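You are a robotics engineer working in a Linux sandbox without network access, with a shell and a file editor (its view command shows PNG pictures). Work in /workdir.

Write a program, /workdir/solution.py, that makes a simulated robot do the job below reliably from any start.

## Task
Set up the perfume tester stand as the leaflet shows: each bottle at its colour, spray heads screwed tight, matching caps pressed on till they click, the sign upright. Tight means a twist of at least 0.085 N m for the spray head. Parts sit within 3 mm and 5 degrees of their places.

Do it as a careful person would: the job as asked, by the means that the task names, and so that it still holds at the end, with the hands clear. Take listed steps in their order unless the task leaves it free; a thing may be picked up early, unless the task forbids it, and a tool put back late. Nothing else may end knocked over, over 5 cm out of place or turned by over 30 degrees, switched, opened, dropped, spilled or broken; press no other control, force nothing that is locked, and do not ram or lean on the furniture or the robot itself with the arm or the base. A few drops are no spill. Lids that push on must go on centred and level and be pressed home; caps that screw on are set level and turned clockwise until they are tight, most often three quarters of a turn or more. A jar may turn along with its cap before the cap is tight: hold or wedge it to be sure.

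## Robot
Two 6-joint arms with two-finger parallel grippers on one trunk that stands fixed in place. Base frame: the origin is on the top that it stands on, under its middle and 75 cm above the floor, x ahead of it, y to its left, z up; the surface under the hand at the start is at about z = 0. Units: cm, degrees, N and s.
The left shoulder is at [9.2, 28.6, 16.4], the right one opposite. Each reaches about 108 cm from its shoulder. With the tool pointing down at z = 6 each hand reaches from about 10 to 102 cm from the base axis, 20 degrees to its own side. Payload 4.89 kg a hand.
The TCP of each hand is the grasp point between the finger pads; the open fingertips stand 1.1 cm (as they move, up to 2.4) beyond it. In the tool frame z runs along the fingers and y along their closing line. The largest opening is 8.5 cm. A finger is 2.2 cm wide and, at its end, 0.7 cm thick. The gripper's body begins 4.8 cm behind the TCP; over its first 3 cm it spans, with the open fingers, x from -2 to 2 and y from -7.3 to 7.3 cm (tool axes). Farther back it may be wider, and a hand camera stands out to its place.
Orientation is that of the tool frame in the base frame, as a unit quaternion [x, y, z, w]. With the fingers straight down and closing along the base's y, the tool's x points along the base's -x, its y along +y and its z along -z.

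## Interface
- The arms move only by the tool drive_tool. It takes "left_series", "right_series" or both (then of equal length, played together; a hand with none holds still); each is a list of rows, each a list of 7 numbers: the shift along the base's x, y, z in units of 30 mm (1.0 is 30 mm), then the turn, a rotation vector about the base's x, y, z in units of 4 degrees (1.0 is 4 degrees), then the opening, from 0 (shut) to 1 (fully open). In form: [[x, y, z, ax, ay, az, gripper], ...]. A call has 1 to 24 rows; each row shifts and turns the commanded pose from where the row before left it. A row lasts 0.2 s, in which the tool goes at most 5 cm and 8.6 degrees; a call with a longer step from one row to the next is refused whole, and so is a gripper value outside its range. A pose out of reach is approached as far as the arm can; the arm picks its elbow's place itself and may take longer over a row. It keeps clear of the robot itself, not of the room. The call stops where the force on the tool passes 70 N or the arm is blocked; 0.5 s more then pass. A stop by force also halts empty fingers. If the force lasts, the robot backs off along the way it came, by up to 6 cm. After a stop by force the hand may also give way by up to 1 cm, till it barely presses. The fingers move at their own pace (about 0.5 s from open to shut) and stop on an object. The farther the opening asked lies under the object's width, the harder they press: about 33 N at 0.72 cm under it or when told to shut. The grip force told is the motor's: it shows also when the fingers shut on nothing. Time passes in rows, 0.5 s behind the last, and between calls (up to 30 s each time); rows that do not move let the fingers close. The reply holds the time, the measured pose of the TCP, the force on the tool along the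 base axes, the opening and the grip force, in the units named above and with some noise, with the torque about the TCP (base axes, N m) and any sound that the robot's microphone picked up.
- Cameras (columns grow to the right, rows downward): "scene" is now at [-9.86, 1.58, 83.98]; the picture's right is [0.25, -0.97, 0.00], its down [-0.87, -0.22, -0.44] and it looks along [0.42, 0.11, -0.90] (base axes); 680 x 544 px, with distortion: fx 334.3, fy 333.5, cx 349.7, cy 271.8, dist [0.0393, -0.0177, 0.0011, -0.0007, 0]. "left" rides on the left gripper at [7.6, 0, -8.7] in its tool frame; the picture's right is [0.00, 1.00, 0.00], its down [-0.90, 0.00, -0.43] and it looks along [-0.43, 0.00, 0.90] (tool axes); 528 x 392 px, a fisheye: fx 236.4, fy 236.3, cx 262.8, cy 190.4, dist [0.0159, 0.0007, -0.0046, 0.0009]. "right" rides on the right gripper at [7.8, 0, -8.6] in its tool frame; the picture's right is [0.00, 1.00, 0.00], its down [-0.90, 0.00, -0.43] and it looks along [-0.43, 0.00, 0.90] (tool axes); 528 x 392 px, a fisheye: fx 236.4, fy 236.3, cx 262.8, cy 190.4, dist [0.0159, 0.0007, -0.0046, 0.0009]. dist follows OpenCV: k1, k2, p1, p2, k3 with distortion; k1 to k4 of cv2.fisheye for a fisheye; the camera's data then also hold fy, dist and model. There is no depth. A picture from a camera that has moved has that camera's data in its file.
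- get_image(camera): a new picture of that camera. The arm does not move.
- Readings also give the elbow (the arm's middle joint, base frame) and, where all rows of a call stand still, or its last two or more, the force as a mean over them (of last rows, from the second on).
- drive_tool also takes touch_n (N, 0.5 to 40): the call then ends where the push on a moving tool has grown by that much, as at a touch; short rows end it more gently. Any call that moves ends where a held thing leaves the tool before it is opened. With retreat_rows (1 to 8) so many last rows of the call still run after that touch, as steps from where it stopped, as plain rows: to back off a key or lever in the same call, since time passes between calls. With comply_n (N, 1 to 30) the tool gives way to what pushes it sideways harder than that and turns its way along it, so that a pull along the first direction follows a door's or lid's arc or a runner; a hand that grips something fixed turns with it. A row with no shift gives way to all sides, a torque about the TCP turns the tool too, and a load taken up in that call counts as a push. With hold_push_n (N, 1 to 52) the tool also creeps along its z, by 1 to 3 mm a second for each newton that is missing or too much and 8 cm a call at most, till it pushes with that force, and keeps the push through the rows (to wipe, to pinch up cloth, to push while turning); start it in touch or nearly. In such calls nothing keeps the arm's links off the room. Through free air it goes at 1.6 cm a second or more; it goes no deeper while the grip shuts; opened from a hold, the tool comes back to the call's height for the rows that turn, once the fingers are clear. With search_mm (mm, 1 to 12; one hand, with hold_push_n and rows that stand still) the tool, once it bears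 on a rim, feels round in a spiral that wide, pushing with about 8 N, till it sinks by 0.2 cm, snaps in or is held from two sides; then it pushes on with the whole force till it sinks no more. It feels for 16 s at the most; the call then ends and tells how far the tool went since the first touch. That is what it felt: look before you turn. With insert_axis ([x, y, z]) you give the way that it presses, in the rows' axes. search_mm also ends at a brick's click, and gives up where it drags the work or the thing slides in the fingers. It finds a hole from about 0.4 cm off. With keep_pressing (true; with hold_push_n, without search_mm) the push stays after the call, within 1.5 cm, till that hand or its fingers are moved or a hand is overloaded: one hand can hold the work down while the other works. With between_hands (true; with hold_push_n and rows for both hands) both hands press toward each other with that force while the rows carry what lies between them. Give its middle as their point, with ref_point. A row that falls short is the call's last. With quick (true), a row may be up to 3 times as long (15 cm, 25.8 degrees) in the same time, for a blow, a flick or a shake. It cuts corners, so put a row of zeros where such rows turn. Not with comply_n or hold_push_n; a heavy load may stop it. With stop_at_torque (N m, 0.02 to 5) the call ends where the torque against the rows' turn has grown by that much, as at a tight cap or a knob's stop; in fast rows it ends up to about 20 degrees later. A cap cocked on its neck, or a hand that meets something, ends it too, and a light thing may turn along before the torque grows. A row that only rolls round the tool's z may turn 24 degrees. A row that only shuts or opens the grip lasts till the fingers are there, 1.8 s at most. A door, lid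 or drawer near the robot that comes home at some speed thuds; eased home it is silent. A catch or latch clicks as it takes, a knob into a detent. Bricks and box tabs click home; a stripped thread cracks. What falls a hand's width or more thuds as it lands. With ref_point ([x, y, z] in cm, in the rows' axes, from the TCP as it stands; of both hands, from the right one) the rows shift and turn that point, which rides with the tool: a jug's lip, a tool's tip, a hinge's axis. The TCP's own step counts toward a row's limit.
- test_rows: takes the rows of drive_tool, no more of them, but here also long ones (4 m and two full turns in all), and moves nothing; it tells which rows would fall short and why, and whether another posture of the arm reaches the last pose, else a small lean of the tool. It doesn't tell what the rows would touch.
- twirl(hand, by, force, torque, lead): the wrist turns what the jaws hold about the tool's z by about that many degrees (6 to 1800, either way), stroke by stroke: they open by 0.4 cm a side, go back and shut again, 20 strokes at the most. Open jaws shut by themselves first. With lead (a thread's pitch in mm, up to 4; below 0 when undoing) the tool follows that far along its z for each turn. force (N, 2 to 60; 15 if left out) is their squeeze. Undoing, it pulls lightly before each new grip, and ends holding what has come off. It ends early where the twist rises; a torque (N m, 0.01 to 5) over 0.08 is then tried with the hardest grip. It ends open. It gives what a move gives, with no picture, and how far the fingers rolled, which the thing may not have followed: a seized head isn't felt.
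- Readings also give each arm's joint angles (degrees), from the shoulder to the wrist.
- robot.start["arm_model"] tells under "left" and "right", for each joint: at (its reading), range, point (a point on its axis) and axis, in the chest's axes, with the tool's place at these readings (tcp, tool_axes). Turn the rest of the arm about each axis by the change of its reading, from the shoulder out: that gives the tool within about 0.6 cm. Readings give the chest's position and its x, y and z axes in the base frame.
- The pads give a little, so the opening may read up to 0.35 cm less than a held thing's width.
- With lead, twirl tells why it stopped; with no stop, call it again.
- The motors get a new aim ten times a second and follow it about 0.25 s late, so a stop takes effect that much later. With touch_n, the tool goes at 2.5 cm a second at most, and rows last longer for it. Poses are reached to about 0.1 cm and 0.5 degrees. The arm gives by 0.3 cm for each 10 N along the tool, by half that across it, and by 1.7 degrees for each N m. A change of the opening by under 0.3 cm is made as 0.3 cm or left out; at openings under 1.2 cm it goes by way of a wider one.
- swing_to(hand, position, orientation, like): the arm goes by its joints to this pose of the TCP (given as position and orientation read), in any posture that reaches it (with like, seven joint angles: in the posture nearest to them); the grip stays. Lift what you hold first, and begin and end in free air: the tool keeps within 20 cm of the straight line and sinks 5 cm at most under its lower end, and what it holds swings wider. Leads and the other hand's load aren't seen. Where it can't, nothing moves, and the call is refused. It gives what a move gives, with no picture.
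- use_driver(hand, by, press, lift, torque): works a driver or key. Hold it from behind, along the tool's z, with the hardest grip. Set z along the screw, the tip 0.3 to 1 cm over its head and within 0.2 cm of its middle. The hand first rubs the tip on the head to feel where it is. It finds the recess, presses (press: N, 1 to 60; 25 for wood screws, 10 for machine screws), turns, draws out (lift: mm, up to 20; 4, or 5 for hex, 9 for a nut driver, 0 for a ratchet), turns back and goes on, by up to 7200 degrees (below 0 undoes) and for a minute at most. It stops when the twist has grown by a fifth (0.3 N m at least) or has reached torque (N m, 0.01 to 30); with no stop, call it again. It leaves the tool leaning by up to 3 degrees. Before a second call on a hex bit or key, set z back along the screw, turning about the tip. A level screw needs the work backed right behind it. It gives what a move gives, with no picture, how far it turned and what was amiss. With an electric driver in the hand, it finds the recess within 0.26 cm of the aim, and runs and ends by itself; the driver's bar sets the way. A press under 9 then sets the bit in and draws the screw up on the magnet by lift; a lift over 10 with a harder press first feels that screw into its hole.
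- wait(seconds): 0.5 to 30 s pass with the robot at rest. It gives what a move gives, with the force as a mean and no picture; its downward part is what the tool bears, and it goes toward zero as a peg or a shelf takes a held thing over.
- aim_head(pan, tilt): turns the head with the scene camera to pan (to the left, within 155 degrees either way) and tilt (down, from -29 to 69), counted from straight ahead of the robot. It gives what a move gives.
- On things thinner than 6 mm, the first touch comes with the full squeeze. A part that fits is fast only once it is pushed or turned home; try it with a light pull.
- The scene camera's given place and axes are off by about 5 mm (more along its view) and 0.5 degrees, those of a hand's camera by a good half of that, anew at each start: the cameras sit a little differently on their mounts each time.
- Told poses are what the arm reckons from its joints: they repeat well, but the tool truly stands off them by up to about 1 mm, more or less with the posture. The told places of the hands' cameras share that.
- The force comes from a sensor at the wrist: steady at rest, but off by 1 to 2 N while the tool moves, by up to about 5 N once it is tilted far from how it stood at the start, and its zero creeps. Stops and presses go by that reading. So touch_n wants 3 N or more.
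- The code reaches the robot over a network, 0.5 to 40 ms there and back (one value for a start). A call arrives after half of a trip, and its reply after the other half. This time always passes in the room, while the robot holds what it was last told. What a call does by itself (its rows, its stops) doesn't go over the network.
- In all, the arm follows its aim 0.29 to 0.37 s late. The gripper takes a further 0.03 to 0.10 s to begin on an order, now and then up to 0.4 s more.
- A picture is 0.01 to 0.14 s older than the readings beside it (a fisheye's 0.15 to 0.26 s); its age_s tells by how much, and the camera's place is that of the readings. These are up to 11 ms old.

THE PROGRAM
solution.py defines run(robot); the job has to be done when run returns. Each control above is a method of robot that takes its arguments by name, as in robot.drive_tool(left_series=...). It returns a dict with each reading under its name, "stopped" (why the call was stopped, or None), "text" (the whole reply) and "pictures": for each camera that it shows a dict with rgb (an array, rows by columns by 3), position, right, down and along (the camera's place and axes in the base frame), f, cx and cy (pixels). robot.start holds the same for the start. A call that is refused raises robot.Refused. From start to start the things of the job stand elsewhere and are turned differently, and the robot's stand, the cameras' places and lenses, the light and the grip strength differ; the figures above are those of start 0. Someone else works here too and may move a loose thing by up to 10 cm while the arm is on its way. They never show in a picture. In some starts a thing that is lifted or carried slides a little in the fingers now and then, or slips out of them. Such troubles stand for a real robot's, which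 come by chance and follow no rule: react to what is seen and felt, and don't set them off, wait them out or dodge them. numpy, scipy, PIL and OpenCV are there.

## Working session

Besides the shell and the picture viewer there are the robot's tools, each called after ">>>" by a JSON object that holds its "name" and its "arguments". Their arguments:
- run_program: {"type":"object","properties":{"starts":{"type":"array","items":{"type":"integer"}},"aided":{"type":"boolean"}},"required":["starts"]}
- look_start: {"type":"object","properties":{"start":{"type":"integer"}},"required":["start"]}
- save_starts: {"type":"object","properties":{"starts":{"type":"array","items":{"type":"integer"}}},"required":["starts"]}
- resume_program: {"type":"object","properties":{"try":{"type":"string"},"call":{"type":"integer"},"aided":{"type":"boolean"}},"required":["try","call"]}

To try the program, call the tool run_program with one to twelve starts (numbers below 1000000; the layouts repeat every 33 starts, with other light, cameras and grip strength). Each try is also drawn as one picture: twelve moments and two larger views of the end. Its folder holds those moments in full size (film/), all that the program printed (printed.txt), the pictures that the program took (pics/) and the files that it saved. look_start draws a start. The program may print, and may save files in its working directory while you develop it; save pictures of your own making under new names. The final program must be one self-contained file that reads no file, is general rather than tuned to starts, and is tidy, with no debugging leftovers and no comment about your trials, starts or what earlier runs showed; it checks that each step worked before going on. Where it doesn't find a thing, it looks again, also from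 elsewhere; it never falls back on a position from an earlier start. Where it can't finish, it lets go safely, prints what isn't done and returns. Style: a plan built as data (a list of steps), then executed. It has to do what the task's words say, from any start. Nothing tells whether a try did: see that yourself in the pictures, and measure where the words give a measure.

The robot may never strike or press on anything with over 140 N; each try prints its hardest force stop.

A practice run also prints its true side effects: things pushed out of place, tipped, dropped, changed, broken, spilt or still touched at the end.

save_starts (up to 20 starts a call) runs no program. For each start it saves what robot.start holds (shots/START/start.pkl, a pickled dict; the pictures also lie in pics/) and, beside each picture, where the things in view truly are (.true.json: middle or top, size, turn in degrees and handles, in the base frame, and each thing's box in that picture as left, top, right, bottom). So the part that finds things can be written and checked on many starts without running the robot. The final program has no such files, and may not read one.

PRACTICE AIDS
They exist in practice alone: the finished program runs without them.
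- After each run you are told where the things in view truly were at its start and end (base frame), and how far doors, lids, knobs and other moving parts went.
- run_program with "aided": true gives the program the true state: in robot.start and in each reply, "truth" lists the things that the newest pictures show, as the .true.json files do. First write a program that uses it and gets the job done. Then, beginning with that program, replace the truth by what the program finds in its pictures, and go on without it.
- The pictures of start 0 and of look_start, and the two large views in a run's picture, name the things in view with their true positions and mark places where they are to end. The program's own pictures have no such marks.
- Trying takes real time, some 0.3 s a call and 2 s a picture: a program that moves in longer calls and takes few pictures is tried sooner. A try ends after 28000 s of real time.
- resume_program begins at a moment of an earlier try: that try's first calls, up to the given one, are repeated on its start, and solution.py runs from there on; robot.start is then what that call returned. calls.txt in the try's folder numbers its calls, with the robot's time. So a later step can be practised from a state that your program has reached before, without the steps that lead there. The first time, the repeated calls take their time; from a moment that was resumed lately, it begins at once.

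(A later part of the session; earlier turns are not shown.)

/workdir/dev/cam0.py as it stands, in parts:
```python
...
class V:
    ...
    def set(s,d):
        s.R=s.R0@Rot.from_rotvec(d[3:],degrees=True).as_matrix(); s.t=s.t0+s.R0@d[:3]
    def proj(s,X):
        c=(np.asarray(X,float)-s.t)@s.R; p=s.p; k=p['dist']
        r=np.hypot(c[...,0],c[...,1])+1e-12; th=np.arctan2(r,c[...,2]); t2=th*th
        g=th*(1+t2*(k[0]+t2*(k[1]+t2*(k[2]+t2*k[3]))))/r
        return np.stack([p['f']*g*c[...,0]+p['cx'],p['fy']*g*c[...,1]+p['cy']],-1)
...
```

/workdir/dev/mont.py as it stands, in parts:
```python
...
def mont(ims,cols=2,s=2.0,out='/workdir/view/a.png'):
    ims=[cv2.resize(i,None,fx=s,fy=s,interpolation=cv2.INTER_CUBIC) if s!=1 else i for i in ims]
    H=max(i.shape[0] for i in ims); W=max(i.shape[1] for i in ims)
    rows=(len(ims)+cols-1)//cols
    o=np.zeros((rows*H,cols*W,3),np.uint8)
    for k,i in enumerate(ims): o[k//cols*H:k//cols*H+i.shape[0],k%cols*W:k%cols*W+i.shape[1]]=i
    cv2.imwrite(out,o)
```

View /workdir/view/a.png

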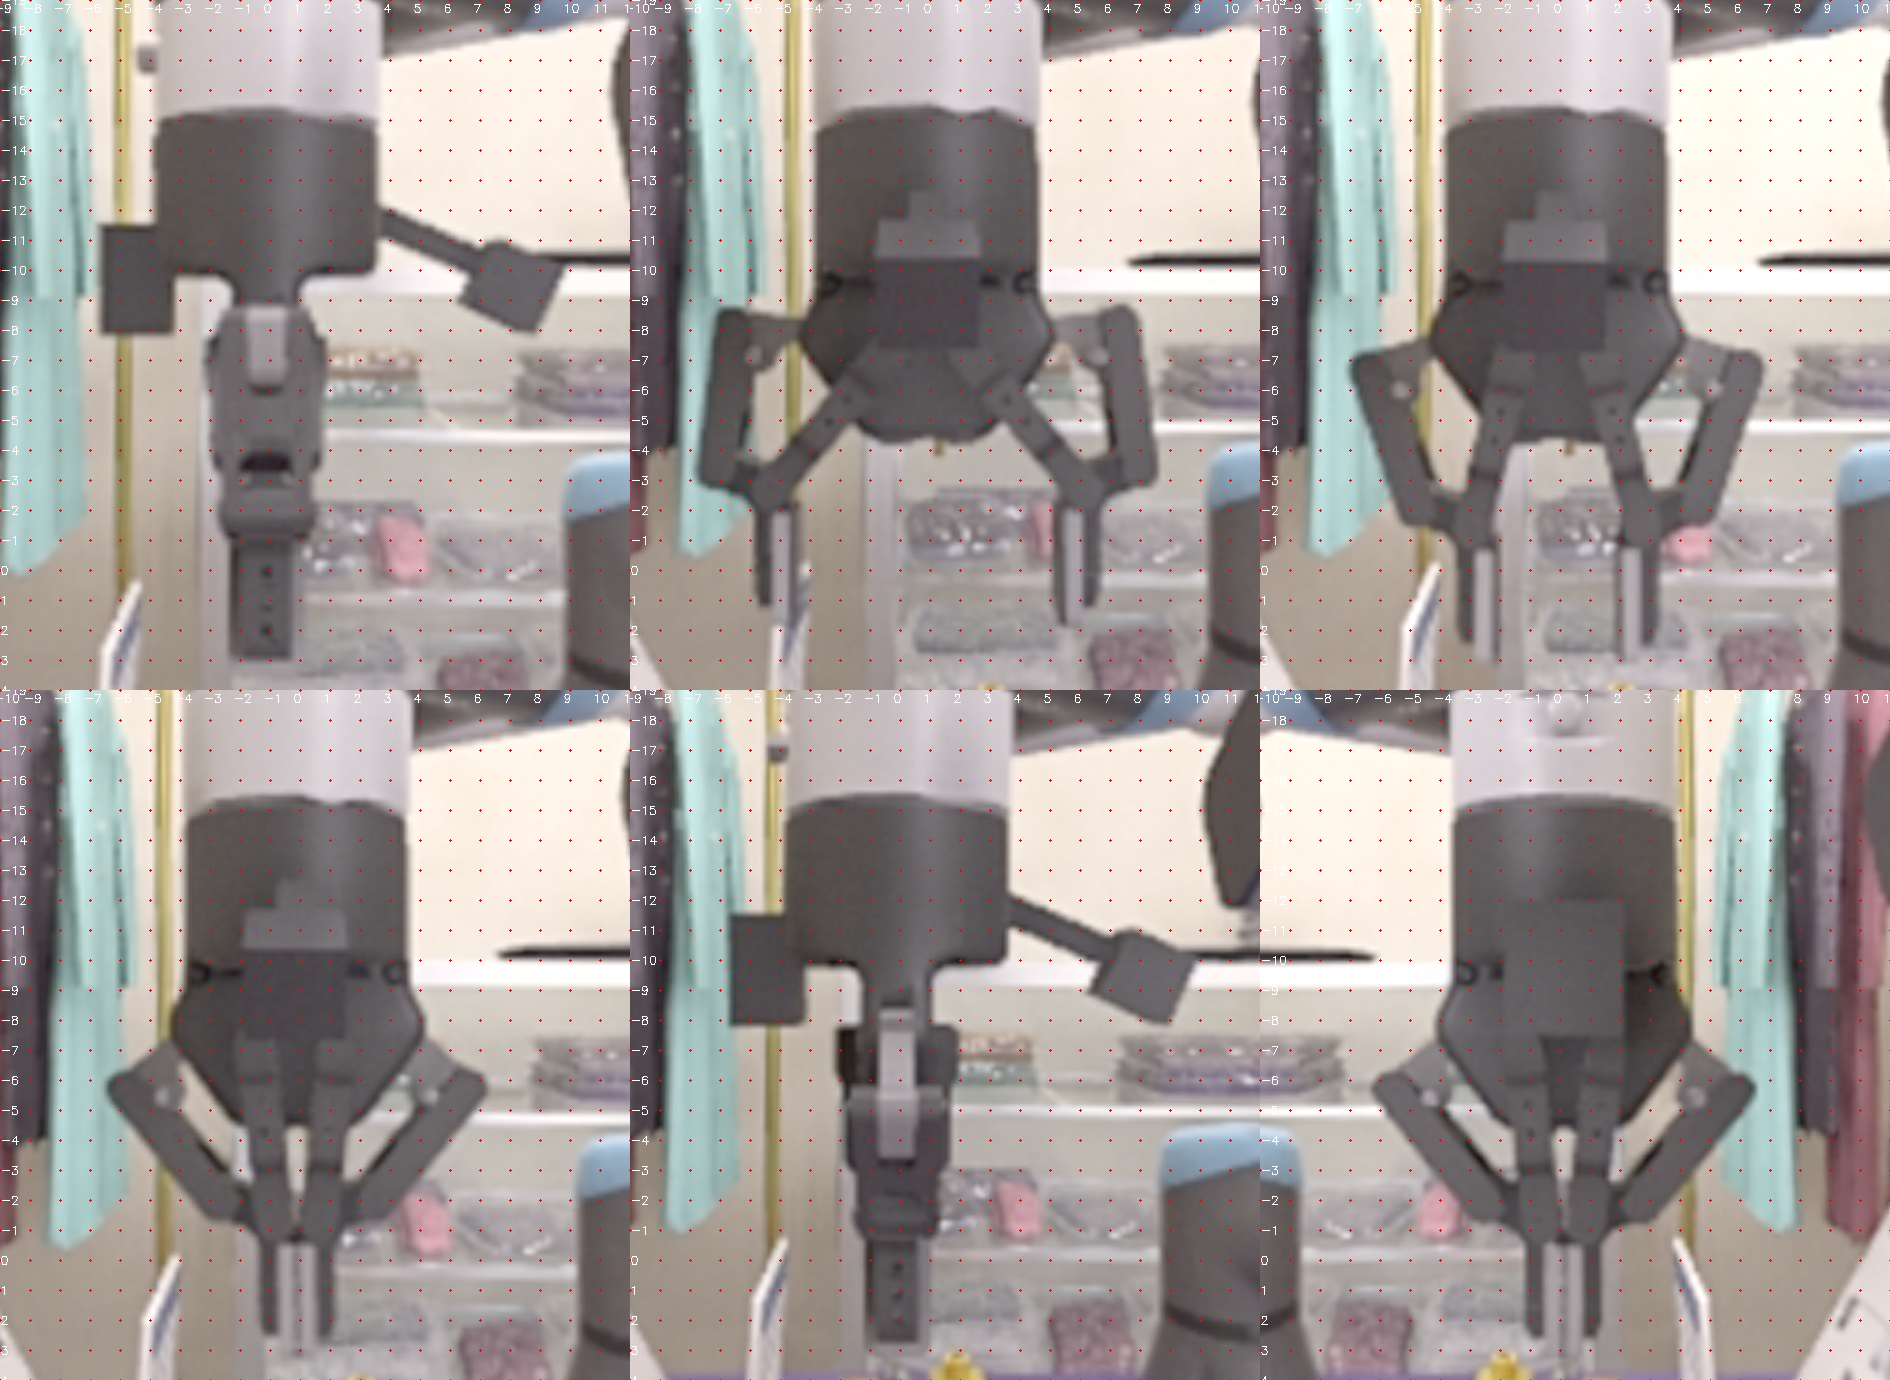

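View /workdir/view/b.png

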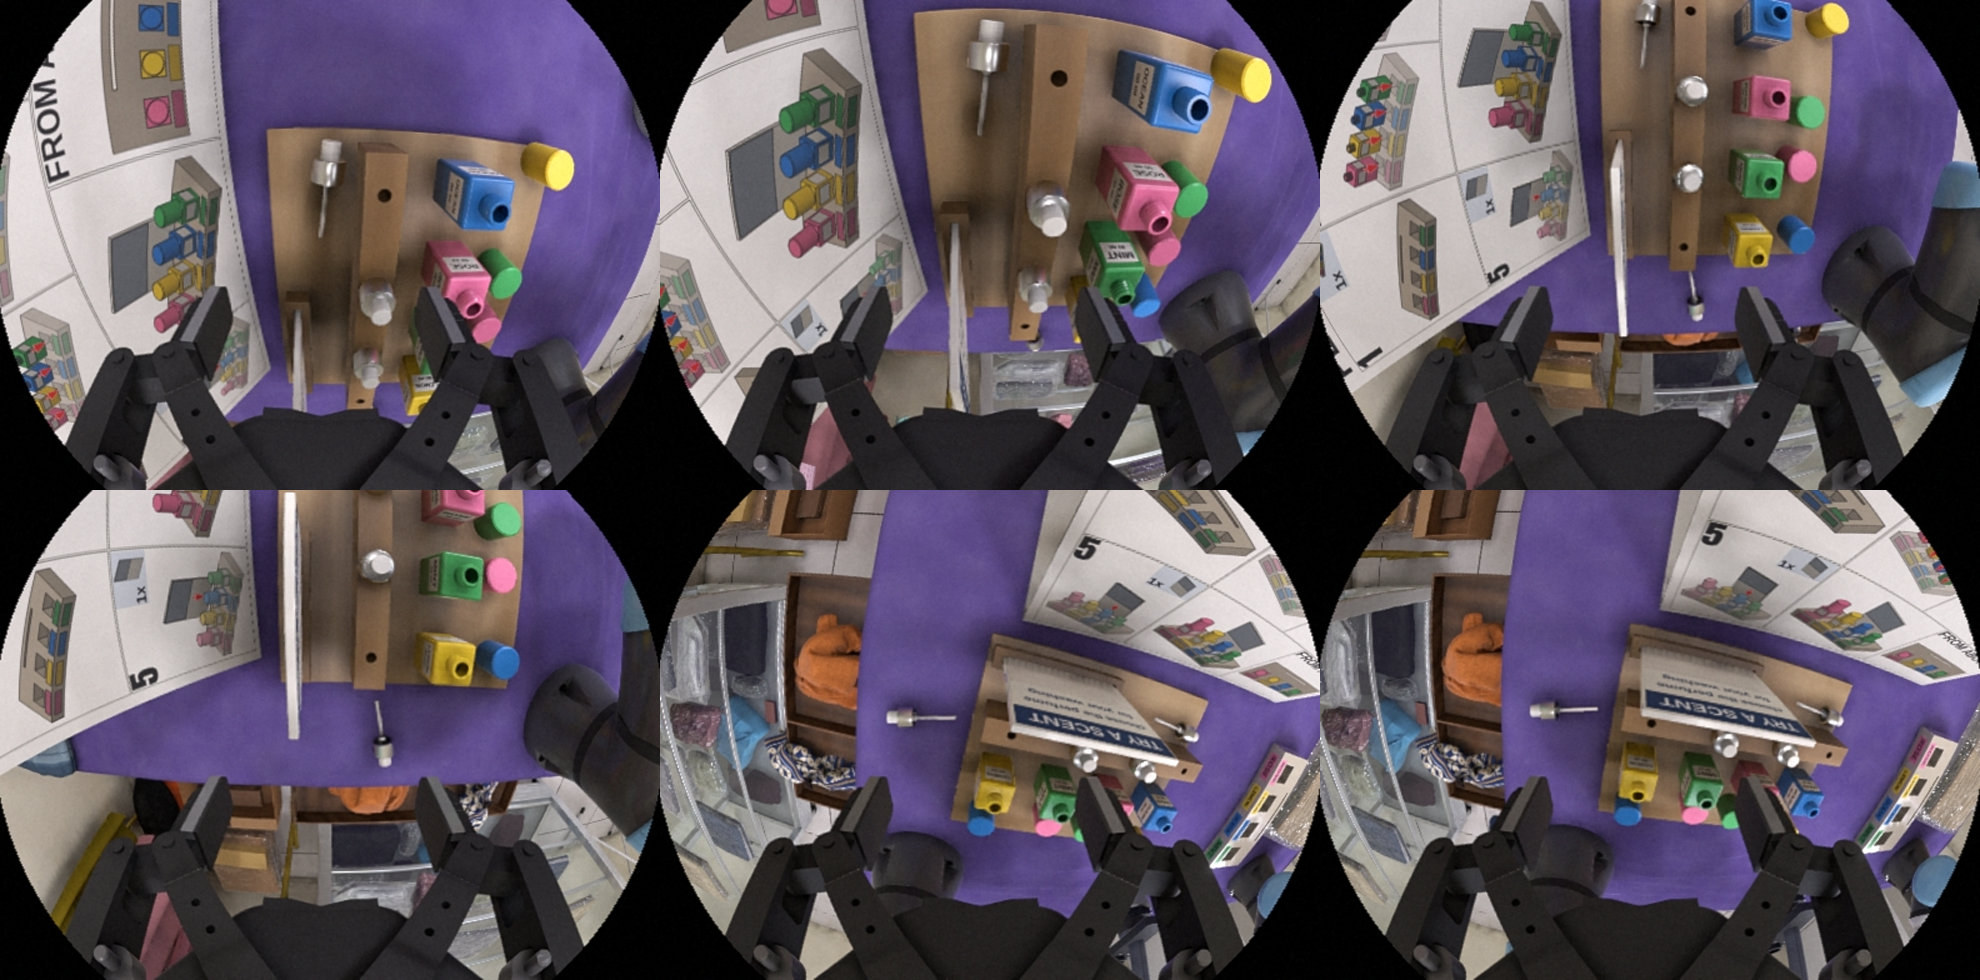

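```bash
cd /workdir; cat > dev/meas.py <<'E'
import sys; sys.path.insert(0,'/workdir/dev')
from cam0 import *; from mont import *
from scipy.optimize import least_squares
from scipy.ndimage import map_coordinates
A=np.array
class Sh:
    def __init__(s): s.r=[]; s.sol=[]
    def add(s,P,T,N1,N2,rad,name):
        n=len(P); b=lambda x:np.broadcast_to(A(x,float),(n,3)); s.r.append((b(P),b(T),b(N1),b(N2),np.full(n,rad),np.full(n,name,dtype=object)))
    def line(s,a,b,n1,n2,rad,name,n=8):
        a,b=A(a,float),A(b,float); u=np.linspace(0.12,0.88,n)[:,None]; s.add(a+(b-a)*u,(b-a)/np.linalg.norm(b-a),n1,n2,rad,name)
    def box(s,lo,hi,rad,name,n=8):
        lo,hi=A(lo,float),A(hi,float); s.sol.append(('b',lo,hi)); lo=lo+rad; hi=hi-rad; E=np.eye(3)
        for k in range(3):
            i,j=(k+1)%3,(k+2)%3
            for si in (0,1):
                for sj in (0,1):
                    a=lo.copy();b=hi.copy(); a[i]=b[i]=(lo,hi)[si][i]; a[j]=b[j]=(lo,hi)[sj][j]
                    s.line(a,b,E[i]*(2*si-1),E[j]*(2*sj-1),rad,name,n)
    def rect(s,c,u,v,nrm,name,n=6):
        c,u,v=A(c,float),A(u,float),A(v,float)
        for a,b in ((u,v),(-u,v),(v,u),(-v,u)): s.line(c+a-b,c+a+b,nrm,nrm,0,name,n)
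    def ring(s,c,r,up,rad,name,flat=False,n=24):
        t=np.arange(n)*2*np.pi/n; d=np.stack([np.cos(t),np.sin(t),0*t],1); T=np.stack([-np.sin(t),np.cos(t),0*t],1)
        s.add(A(c,float)+d*(r-rad)-A([0,0,up*rad]),T,[0,0,up],[0,0,up] if flat else d,rad,name)
    def cyl(s,z0,z1,r,name,rad=0,ends=(1,1),n=6):
        s.sol.append(('c',z0,z1,r))
        for sg in (1,-1): s.line([0,0,z0],[0,0,z1],[0,0,0],[0,0,0],sg*r,name,n)
        if ends[0]: s.ring([0,0,z0],r,-1,0,name)
        if ends[1]: s.ring([0,0,z1],r,1,rad,name)
    def done(s):
        s.P,s.T,s.N1,s.N2,s.rad,s.name=[np.concatenate(x) for x in zip(*s.r)]; return s
    def pts(s,c):
        v=c-s.P; f1=(v*s.N1).sum(1); f2=(v*s.N2).sum(1); limb=(abs(s.N1).sum(1)==0); L=np.linalg.norm(v,axis=1)
        m=np.cross(s.T,v); d=np.linalg.norm(m,axis=1); m/=d[:,None]
        sg=np.where(limb,1,np.sign((m*(s.N1+s.N2)).sum(1)))
        w=np.cross(m,s.T); k=abs(s.rad)/d
        X=s.P+m*(sg*s.rad*np.sqrt(1-np.minimum(k,.9)**2))[:,None]+w*(abs(s.rad)*k)[:,None]
        ok=limb|np.where(s.rad>0,f1*f2<0,np.maximum(f1,f2)>0.2*L)
        return X,ok&(d>0.3*L)
    def hides(s,X,c):
        d=c-X; L=np.linalg.norm(d,axis=1); d=d/L[:,None]; h=np.zeros(len(X),bool); e=0.03
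        with np.errstate(all='ignore'):
          for q in s.sol:
            if q[0]=='b':
                a=(q[1]+e-X)/d;b=(q[2]-e-X)/d; t0=np.minimum(a,b).max(1);t1=np.maximum(a,b).min(1)
                h|=(t1>t0)&(t1>0.4)&(t0<L)
            else:
                a=(d[:,:2]**2).sum(1);b=(X[:,:2]*d[:,:2]).sum(1);cc=(X[:,:2]**2).sum(1)-(q[3]-e)**2;D=np.sqrt(b*b-a*cc)
                u=(q[1]+e-X[:,2])/d[:,2];w=(q[2]-e-X[:,2])/d[:,2]
                t0=np.maximum((-b-D)/a,np.minimum(u,w));t1=np.minimum((-b+D)/a,np.maximum(u,w)); h|=(t1>t0)&(t1>0.1)&(t0<L)
        return h
def pose(p): return Rot.from_euler('ZXY',p[3:],degrees=True).as_matrix(),A(p[:3],float)
def fit(views,build,par,free,iters=(5,4,3,2,1.5,1.5),only=None):
    """build(par)-> list of (shape,pose); par: dict name->array"""
    idx=[(k,i) for k in free for i in (free[k] if free[k] is not None else range(len(par[k])))]
    def setp(x):
        for (k,i),y in zip(idx,x): par[k][i]=y
        for v in views: v.set(par[v.cal])
    x=A([par[k][i] for k,i in idx])
    for reach in iters:
        setp(x); W=build(par); obs=[]
        for vi,v in enumerate(views):
            for oi,(sh,p) in enumerate(W):
                if only and oi not in only: continue
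                R,t=pose(p); X,ok=sh.pts((v.t-t)@R); Xw=X@R.T+t
                for s2,p2 in W:
                    R2,t2=pose(p2); ok&=~s2.hides((Xw-t2)@R2,(v.t-t2)@R2)
                uv=v.proj(Xw); tt=v.proj(Xw+0.01*sh.T@R.T)-uv; tt/=np.linalg.norm(tt,axis=1)[:,None]; n=np.stack([-tt[:,1],tt[:,0]],1)
                ok&=(uv[:,1]>6)&(uv[:,1]<384)&(np.hypot(uv[:,0]-263,uv[:,1]-190)<250)&(np.linalg.norm(Xw-v.t,axis=1)<40)
                I=np.nonzero(ok)[0]
                if not len(I): continue
                s=np.arange(-reach-1,reach+1.01,0.25); Q=uv[I,None]+n[I,None]*s[None,:,None]
                pr=np.stack([map_coordinates(v.f[:,:,c],[Q[...,1],Q[...,0]],order=3,prefilter=False) for c in range(3)],-1)
                g=np.linalg.norm(pr[:,4:]-pr[:,:-4],axis=2); ss=s[2:-2]; k=g.argmax(1); good=(k>0)&(k<len(ss)-1)&(g.max(1)>14)
                good&=map_coordinates(v.fing,[uv[I,1],uv[I,0]],order=0)==0
                k=np.clip(k,1,len(ss)-2); r=np.arange(len(I)); a,b,c=g[r,k-1],g[r,k],g[r,k+1]; o=ss[k]+0.25*0.5*(a-c)/(a-2*b+c-1e-9)
                I=I[good]; obs.append((vi,oi,I,uv[I]+n[I]*o[good,None],n[I]))
        def res(x):
            setp(x); W=build(par); o=[]
            for vi,oi,I,q,n in obs:
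                v=views[vi]; sh,p=W[oi]; R,t=pose(p); X,_=sh.pts((v.t-t)@R); o.append(((v.proj(X[I]@R.T+t)-q)*n).sum(1))
            return np.concatenate(o+[0.3*(x-x0)])
        x0=x.copy()
        s=least_squares(res,x,loss='cauchy',f_scale=max(0.3,reach/5),max_nfev=6); x=s.x
    r=res(x); print('n',len(r),'med',np.median(abs(r)).round(3))
    for k in free: print(k,np.round(par[k],3))
    return obs,r
def draw(v,W,s=3):
    im=cv2.resize(v.rgb[:,:,::-1],None,fx=s,fy=s,interpolation=cv2.INTER_CUBIC)
    for sh,p in W:
        R,t=pose(p); X,ok=sh.pts((v.t-t)@R); Xw=X@R.T+t
        for s2,p2 in W:
            R2,t2=pose(p2); ok&=~s2.hides((Xw-t2)@R2,(v.t-t2)@R2)
        for q in v.proj(Xw[ok]): cv2.circle(im,tuple(int(x) for x in np.round((q+0.5)*s-0.5)),1,(0,0,255),-1)
    return im
def load(path,sel=None):
    from scipy.ndimage import spline_filter
    st,L=pickle.load(open(path,'rb')); o=[]
    for k,(t,c,r) in enumerate(L):
        if c=='scene' or (sel and k not in sel): continue
        v=V(r['pictures'][c]); v.cal=c; v.f=np.stack([spline_filter(v.rgb[:,:,i].astype(float)) for i in range(3)],-1)
        dk=(cv2.GaussianBlur(v.rgb,(0,0),1.5).max(2)<75).astype(np.uint8); dk[:215]=0; v.fing=cv2.dilate(dk,np.ones((15,15),np.uint8)); o.append(v)
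    return o
def stand(d):
    s=Sh(); s.box([-d[0],-d[1],0],[d[0],d[1],d[2]],0,'body',14); Z=[0,0,1]
    for k in (-1.5,-.5,.5,1.5):
        s.rect([k*d[3],d[4],d[2]],[d[5],0,0],[0,d[6],0],Z,'pocket'); s.rect([k*d[3],d[7],d[2]+d[15]],[d[8],0,0],[0,d[9],0],Z,'label')
        s.rect([k*d[3],-d[1],d[13]],[d[8],0,0],[0,0,d[14]],[0,-1,0],'flabel')
    s.rect([0,d[10],d[2]],[d[11],0,0],[0,d[12],0],Z,'slot'); return s.done()
def bottle(d):
    s=Sh(); s.box([-d[0],-d[0],0],[d[0],d[0],d[1]],d[2],'body'); s.cyl(d[1],d[3],d[4],'neck',ends=(0,0)); s.ring([0,0,d[3]],d[5],1,0,'bore',True); s.ring([0,0,d[3]],d[9],1,0.02,'lip')
    for n in ([1,0,0],[-1,0,0],[0,1,0],[0,-1,0]): n=A(n,float); s.rect(n*d[0]+[0,0,d[6]],np.cross(n,[0,0,1])*d[7],[0,0,d[8]],n,'label')
    return s.done()
def cap(d): s=Sh(); s.cyl(0,d[0],d[1],'cap',d[2]); return s.done()
def head(d):
    s=Sh(); s.cyl(0,d[1],d[0],'tube',ends=(1,0),n=10); s.cyl(d[1],d[2],d[3],'collar'); s.cyl(d[2],d[4],d[5],'button',0.08,ends=(0,1)); return s.done()
def sign(d): s=Sh(); s.box([-d[0],-d[1],0],[d[0],d[1],d[2]],0,'sign',14); [s.rect([0,k*d[1],d[3]],[d[4],0,0],[0,0,d[5]],[0,k,0],'banner') for k in (1,-1)]; return s.done()
def board(d):
    s=Sh(); s.box([-d[0],-d[1],0],[d[0],d[1],d[2]],0,'base',20); s.box([d[3],-d[5],d[2]],[d[4],d[5],d[6]],0,'rack',20)
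    s.box([d[7],d[9],d[2]],[d[8],d[10],d[11]],0,'holder',12)
    for k in (-1.5,-.5,.5,1.5): s.ring([(d[3]+d[4])/2,k*d[12],d[6]],d[13],1,0,'hole',True,12)
    return s.done()
E
cat > dev/m1.py <<'E'
from meas import *
V3=load('/workdir/runs/003_start0/log.pkl'); V4=load('/workdir/runs/004_start0/log.pkl',[7,8,9,10,11,12,14,25,26])
par=dict(left=np.zeros(6),right=np.zeros(6),
 dS=A([13.5,5.8,3.6,6.4,-1.2,1.86,1.86,-4.35,2.5,0.88,4.7,6.08,0.25,1.8,0.9,0.0]),pS=A([27.5,-17.6,0,-179,0,0.]),
 dB=A([1.8,6.1,0.25,7.6,0.9,0.62,4.2,1.45,1.0,0.85]),dC=A([3.8,1.65,0.1]),dH=A([0.17,4.6,6.3,1.2,7.6,0.72]),dG=A([6,0.22,15,13.2,5.8,1.4]),pG=A([40.0,31,0.8,-90,-4,0]),
 dP=A([12.5,14.5,0.8,3.0,5.6,13.4,5.8,8.6,10.8,0.0,14.0,2.8,7.2,0.4]),pP=A([30.5,24,0,0,0,0.]),
 h0=A([33.29,40.28,1.15,-168,89,0]),h1=A([38.9,17.88,1.95,-6,89,0]),h2=A([34.8,27.6,1.2,0,0,0]),h3=A([34.8,20.4,1.2,0,0,0]))
for k,y in enumerate((13.2,20.4,27.6,34.8)): par[f'b{k}']=A([28,y,0.8,0,0,0])
for k,p in enumerate(((22.9,26.6),(20,10.7),(21.3,34.8),(22.6,21.1))): par[f'c{k}']=A([*p,0.8,0,0,0])
def build(p):
    B,C,H=bottle(p['dB']),cap(p['dC']),head(p['dH'])
    return [(stand(p['dS']),p['pS']),(board(p['dP']),p['pP']),(sign(p['dG']),p['pG'])]+[(B,p[f'b{k}']) for k in range(4)]+[(C,p[f'c{k}']) for k in range(4)]+[(H,p[f'h{k}']) for k in range(4)]
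if __name__=='__main__':
    VL=V3[1:14]+V4; VR=V3[14:19]
    fit(VL,build,par,dict(left=None),(7,6,5,3,2),only=[3,4,5,6,7,8,9,10])
    fit(VL,build,par,dict(left=None,dB=[1,2,4,5,6,7,8,9],dC=[1,2]),(3,2,2,1.5),only=[3,4,5,6,7,8,9,10])
    fit(VR+V4[-2:],build,par,dict(right=None,pS=[0,1,3]),(8,6,5,3,2),only=[0])
    fit(VR+V4[-2:],build,par,dict(right=None,pS=[0,1,3],dS=[0,1,3,4,5,6,7,8,9,10,11,12,13,14,15]),(3,2,2,1.5),only=[0])
    pickle.dump(par,open('/workdir/dev/par.pkl','wb'))
    W=build(par); mont([draw(v,W,2) for v in (V3[3],V4[2],V3[12],V4[-1])],2,1)
E
cd dev; time python3 m1.py
```

```text
n 7168 med 0.612
left [ 0.25  -0.354 -0.878 -0.351  0.286  0.019]
n 6842 med 0.374
left [ 0.236 -0.364 -0.847 -0.316  0.346 -0.014]
dB [1.8   6.21  0.326 7.6   0.873 0.567 4.213 1.412 1.125 0.575]
dC [3.8   1.643 0.317]
n 1673 med 0.321
right [ 0.173  0.476  0.233 -0.034 -0.186  0.009]
pS [  27.499  -17.743    0.    -179.52     0.       0.   ]
n 1653 med 0.301
right [ 0.173  0.476  0.233 -0.034 -0.186  0.009]
pS [  27.499  -17.743    0.    -179.52     0.       0.   ]
dS [13.5   5.8   3.6   6.4  -1.2   1.86  1.86 -4.35  2.5   0.88  4.7   6.08
  0.25  1.8   0.9   0.  ]
real	0m23.000s
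user	0m29.588s
sys	0m0.355s
```

View /workdir/view/a.png

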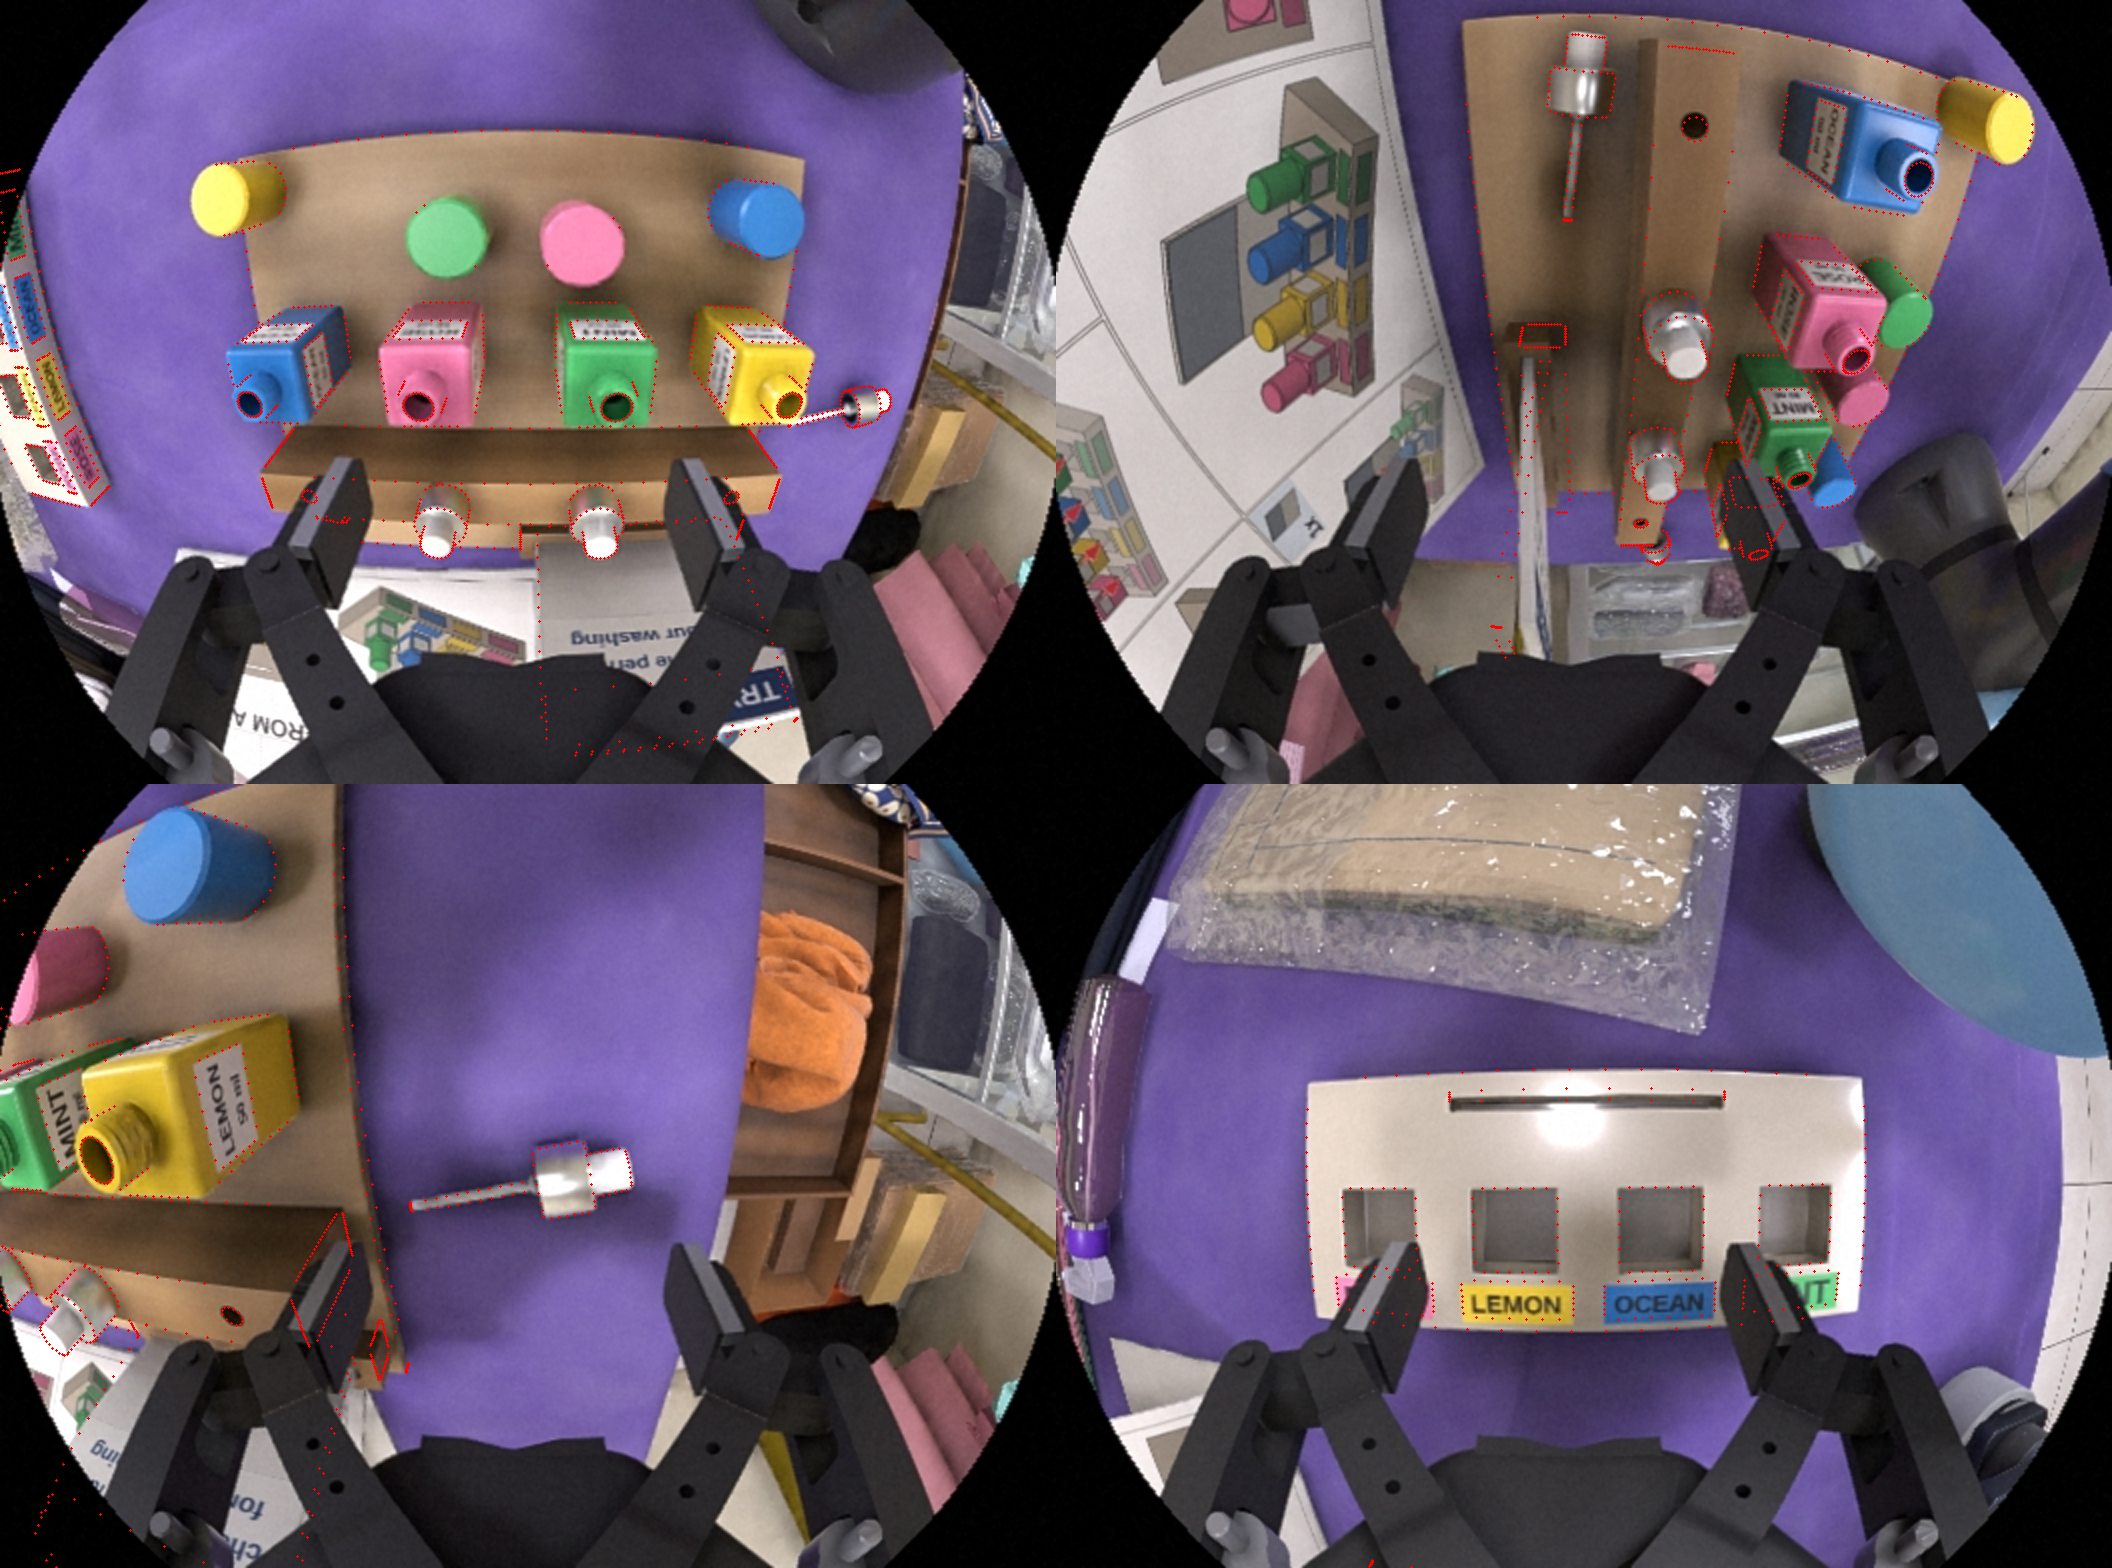

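```bash
cd /workdir/dev; python3 - <<'E'
s=open('meas.py').read()
s=s.replace("""        s=least_squares(res,x,loss='cauchy',f_scale=max(0.3,reach/5),max_nfev=6); x=s.x
""","""        r=res(x); J=np.stack([(res(x+1e-3*e)-r)/1e-3 for e in np.eye(len(x))],1); dx=np.zeros(len(x))
        for sc in (reach,reach/2,reach/4,reach/5,reach/5):
            w=1/(1+((r+J@dx)/sc)**2); dx=-np.linalg.solve((J.T*w)@J,(J.T*w)@r)
        x=x+dx
""").replace("for v in views: v.set(par[v.cal])","for v in views:\n            v.set(par[v.cal]); v.t=v.t+par.get(v.id,0); v.p['f']=v.f0*(1+par[v.cal+'f'][0]/100); v.p['fy']=v.fy0*(1+par[v.cal+'f'][0]/100)").replace("v.cal=c;","v.cal=c; v.id=path[-18:-15]+'_%d'%k; v.f0=v.p['f']; v.fy0=v.p['fy'];")
open('meas.py','w').write(s)
s=open('m1.py').read().replace("right=np.zeros(6),","right=np.zeros(6),leftf=np.zeros(1),rightf=np.zeros(1),")
s=s[:s.index("if __name__")]
open('m1.py','w').write(s)
E
cat > m2.py <<'E'
from m1 import *
par.update(pickle.load(open('par.pkl','rb')))
par['dB'][[2,9]]=0.25,0.8; par['dC'][2]=0.15; par['pG']=A([41.0,31,0.8,-90,4,0]); par['dP'][7:9]=9.4,11.6; par['dS'][[4,7,10]]=-1.1,-4.35,4.55
VL=V3[1:14]+V4; VR=V3[14:19]
parts=list(range(3,11))
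fit(VL+VR,build,par,dict(left=None,right=None,pS=[0,1,3],dS=[3,4,5,6,7,8,9,10,11,12,13,14],dB=[1,2,4,5,6,7,8],dC=[1,2]),(4,3,2,2,1.5),only=parts+[0])
fit(VL+VR,build,par,dict(left=None,right=None,leftf=None,rightf=None,pS=[0,1,3],dS=[0,1,3,4,5,6,7,8,9,10,11,12,13,14],dB=[0,1,2,4,5,6,7,8],dC=[1,2]),(2,1.5,1.5),only=parts+[0])
pickle.dump(par,open('par2.pkl','wb'))
for v in VL+VR:
    par[v.id]=np.zeros(3); fit([v],build,par,{v.id:None},(2,1.5,1.5),only=parts+[0])
E
time python3 m2.py | paste -sd' ' | sed 's/ n /\nn /g'
```

```text
n 9390 med 0.39 left [ 0.282 -0.348 -0.878 -0.343  0.236 -0.016] right [ 0.081  0.457  0.209 -0.07   0.074 -0.13 ] pS [  27.496  -17.75     0.    -179.287    0.       0.   ] dS [13.5    5.8    3.6    6.412 -1.208  1.873  1.868 -4.442  2.491  1.37   4.389  6.06   0.293  1.883  0.896  0.   ] dB [1.8   6.27  0.352 7.6   0.493 0.564 4.249 1.415 1.123 0.8  ] dC [3.8   1.634 0.227]
n 9289 med 0.378 left [ 0.276 -0.357 -0.834 -0.36   0.25  -0.021] right [ 0.105  0.453  0.346 -0.083  0.004 -0.117] leftf [-0.164] rightf [-0.518] pS [  27.496  -17.755    0.    -179.315    0.       0.   ] dS [13.494  5.783  3.6    6.406 -1.211  1.873  1.866 -4.44   2.491  1.367   4.38   6.055  0.292  1.876  0.893  0.   ] dB [1.805 6.272 0.374 7.6   0.494 0.566 4.247 1.416 1.12  0.8  ] dC [3.8   1.635 0.234]
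n 354 med 0.265 003_1 [-0.026  0.042 -0.031]
n 421 med 0.228 003_2 [-0.027  0.01  -0.011]
n 485 med 0.224 003_3 [-0.012  0.002 -0.014]
n 546 med 0.201 003_4 [0.002 0.004 0.035]
n 570 med 0.233 003_5 [ 0.011 -0.008  0.031]
n 727 med 0.273 003_6 [-0.035 -0.034  0.012]
n 556 med 0.284 003_7 [-0.033 -0.047 -0.001]
n 510 med 0.289 003_8 [-0.093 -0.023  0.072]
n 191 med 0.246 003_9 [-0.17  -0.012  0.046]
n 173 med 0.289 003_10 [-0.141  0.038 -0.097]
n 419 med 0.23 003_11 [-0.017  0.023 -0.063]
n 170 med 0.253 003_12 [-0.009 -0.047 -0.039]
n 400 med 0.224 003_13 [-0.038  0.03  -0.07 ]
n 353 med 0.353 004_7 [0.025 0.026 0.045]
n 223 med 0.199 004_8 [-0.058  0.13  -0.099]
n 335 med 0.204 004_9 [-0.022  0.113 -0.012]
n 489 med 0.231 004_10 [-0.006  0.113  0.003]
n 290 med 0.18 004_11 [-0.031  0.127 -0.001]
n 111 med 0.315 004_12 [-0.148  0.108 -0.178]
n 106 med 0.254 004_14 [-0.172  0.071 -0.251]
n 193 med 0.179 004_25 [-0.035  0.007  0.039]
n 175 med 0.163 004_26 [-0.025 -0.056 -0.039]
n 280 med 0.186 003_14 [-0.006  0.048 -0.023]
n 296 med 0.212 003_15 [ 0.008 -0.016  0.02 ]
n 252 med 0.177 003_16 [-0.006  0.002 -0.   ]
n 348 med 0.221 003_17 [ 0.01   0.003 -0.005]
n 260 med 0.162 003_18 [0.016 0.012 0.018]
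real	0m17.064s
user	0m17.905s
sys	0m0.227s
```

```bash
cd /workdir/dev; cat > m3.py <<'E'
from m1 import *
par.update(pickle.load(open('par2.pkl','rb')))
par['leftf'][:]=0;par['rightf'][:]=0
par['dB'][[1,2,4]]=6.2,0.25,0.85; par['dS'][[7,9]]=-4.42,0.88; par['dS'][:2]=13.5,5.8
VL=V3[1:14]+V4; VR=V3[14:19]
parts=list(range(3,11))
free={f'{a}{k}':[0,1] for a in 'bc' for k in range(4)}
import io,contextlib
with contextlib.redirect_stdout(io.StringIO()):
  fit(VL,build,par,dict(left=None,pS=[0,1,3],**free),(2,1.5,1.5,1.5),only=parts+[0])
  ps=par['pS'].copy()
fit(VL,build,par,dict(left=None,pS=[0,1,3],dB=[1,2,4,5,6,7,8],dC=[1,2],**free),(1.5,1.5,1.2,1.2),only=parts+[0])
fit(VR,build,par,dict(right=None,pS=[0,1,3],dS=[3,4,5,6,7,8,9,10,11,12,13,14]),(2,1.5,1.2,1.2,1.2),only=[0])
par['pS']=ps
fit(VL,build,par,dict(h0=[0,1,2,3,4],h1=[0,1,2,3,4],h2=[0,1],h3=[0,1],dH=[0,1,2,3,4,5]),(2,1.5,1.2,1.2,1.2),only=[11,12,13,14])
fit(VL,build,par,dict(pP=[0,1,3],dP=[3,4,5,6,7,8,9,10,11,12,13]),(4,3,2,1.5,1.2),only=[1])
fit(VL,build,par,dict(pG=[0,1,3,4],dG=[1,3,4,5]),(5,4,3,2,1.5,1.2),only=[2])
pickle.dump(par,open('par3.pkl','wb'))
W=build(par); 
mont([draw(V3[12],W,4)[450:1050,0:1400],draw(V4[2],W,4)[:600,700:2100],draw(V4[2],W,4)[550:1150,700:2100],draw(V4[4],W,4)[:800,500:1900][::1],draw(V3[7],W,4)[300:1100,700:2100],draw(V4[5],W,4)[400:1000,700:2100]],2,0.7)
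E
time python3 m3.py | paste -sd' ' | sed 's/ n /\nn /g'
```

```text
n 7736 med 0.233 left [ 0.177 -0.252 -0.8   -0.216  0.34  -0.075] pS [  27.582  -17.653    0.    -179.403    0.       0.   ] dB [1.805 6.244 0.354 7.6   0.881 0.565 4.255 1.414 1.13  0.8  ] dC [3.8   1.634 0.196] b0 [28.086 13.15   0.8    0.     0.     0.   ] b1 [28.099 20.336  0.8    0.     0.     0.   ] b2 [28.102 27.531  0.8    0.     0.     0.   ] b3 [28.107 34.724  0.8    0.     0.     0.   ] c0 [22.982 26.511  0.8    0.     0.     0.   ] c1 [20.072 10.652  0.8    0.     0.     0.   ] c2 [21.394 34.715  0.8    0.     0.     0.   ] c3 [22.693 21.037  0.8    0.     0.     0.   ]
n 1413 med 0.227 right [ 0.044  0.457  0.229 -0.047  0.149 -0.23 ] pS [  27.483  -17.756    0.    -179.149    0.       0.   ] dS [13.5    5.8    3.6    6.404 -1.209  1.869  1.867 -4.505  2.49   0.887   4.398  6.05   0.287  1.894  0.887  0.   ]
n 3318 med 0.287 h0 [  33.343   40.215    1.118 -168.192   89.169    0.   ] h1 [38.983 17.803  1.937 -6.368 88.903  0.   ] h2 [34.898 27.522  1.2    0.     0.     0.   ] h3 [34.894 20.328  1.2    0.     0.     0.   ] dH [0.155 4.557 6.235 1.179 7.607 0.68 ]
n 3265 med 0.232 pP [30.633 23.926  0.    -0.041  0.     0.   ] dP [1.2500e+01 1.4500e+01 8.0000e-01 2.9680e+00 5.5600e+00 1.3478e+01  5.7900e+00 9.3820e+00 1.1509e+01 2.0000e-03 1.3933e+01 2.5640e+00  7.1910e+00 4.1200e-01]
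n 777 med 0.285 pG [ 41.136  30.912   0.8   -90.13    3.851   0.   ] dG [ 6.     0.249 15.    13.531  5.771  1.251]
real	0m16.367s
user	0m17.665s
sys	0m0.340s
```

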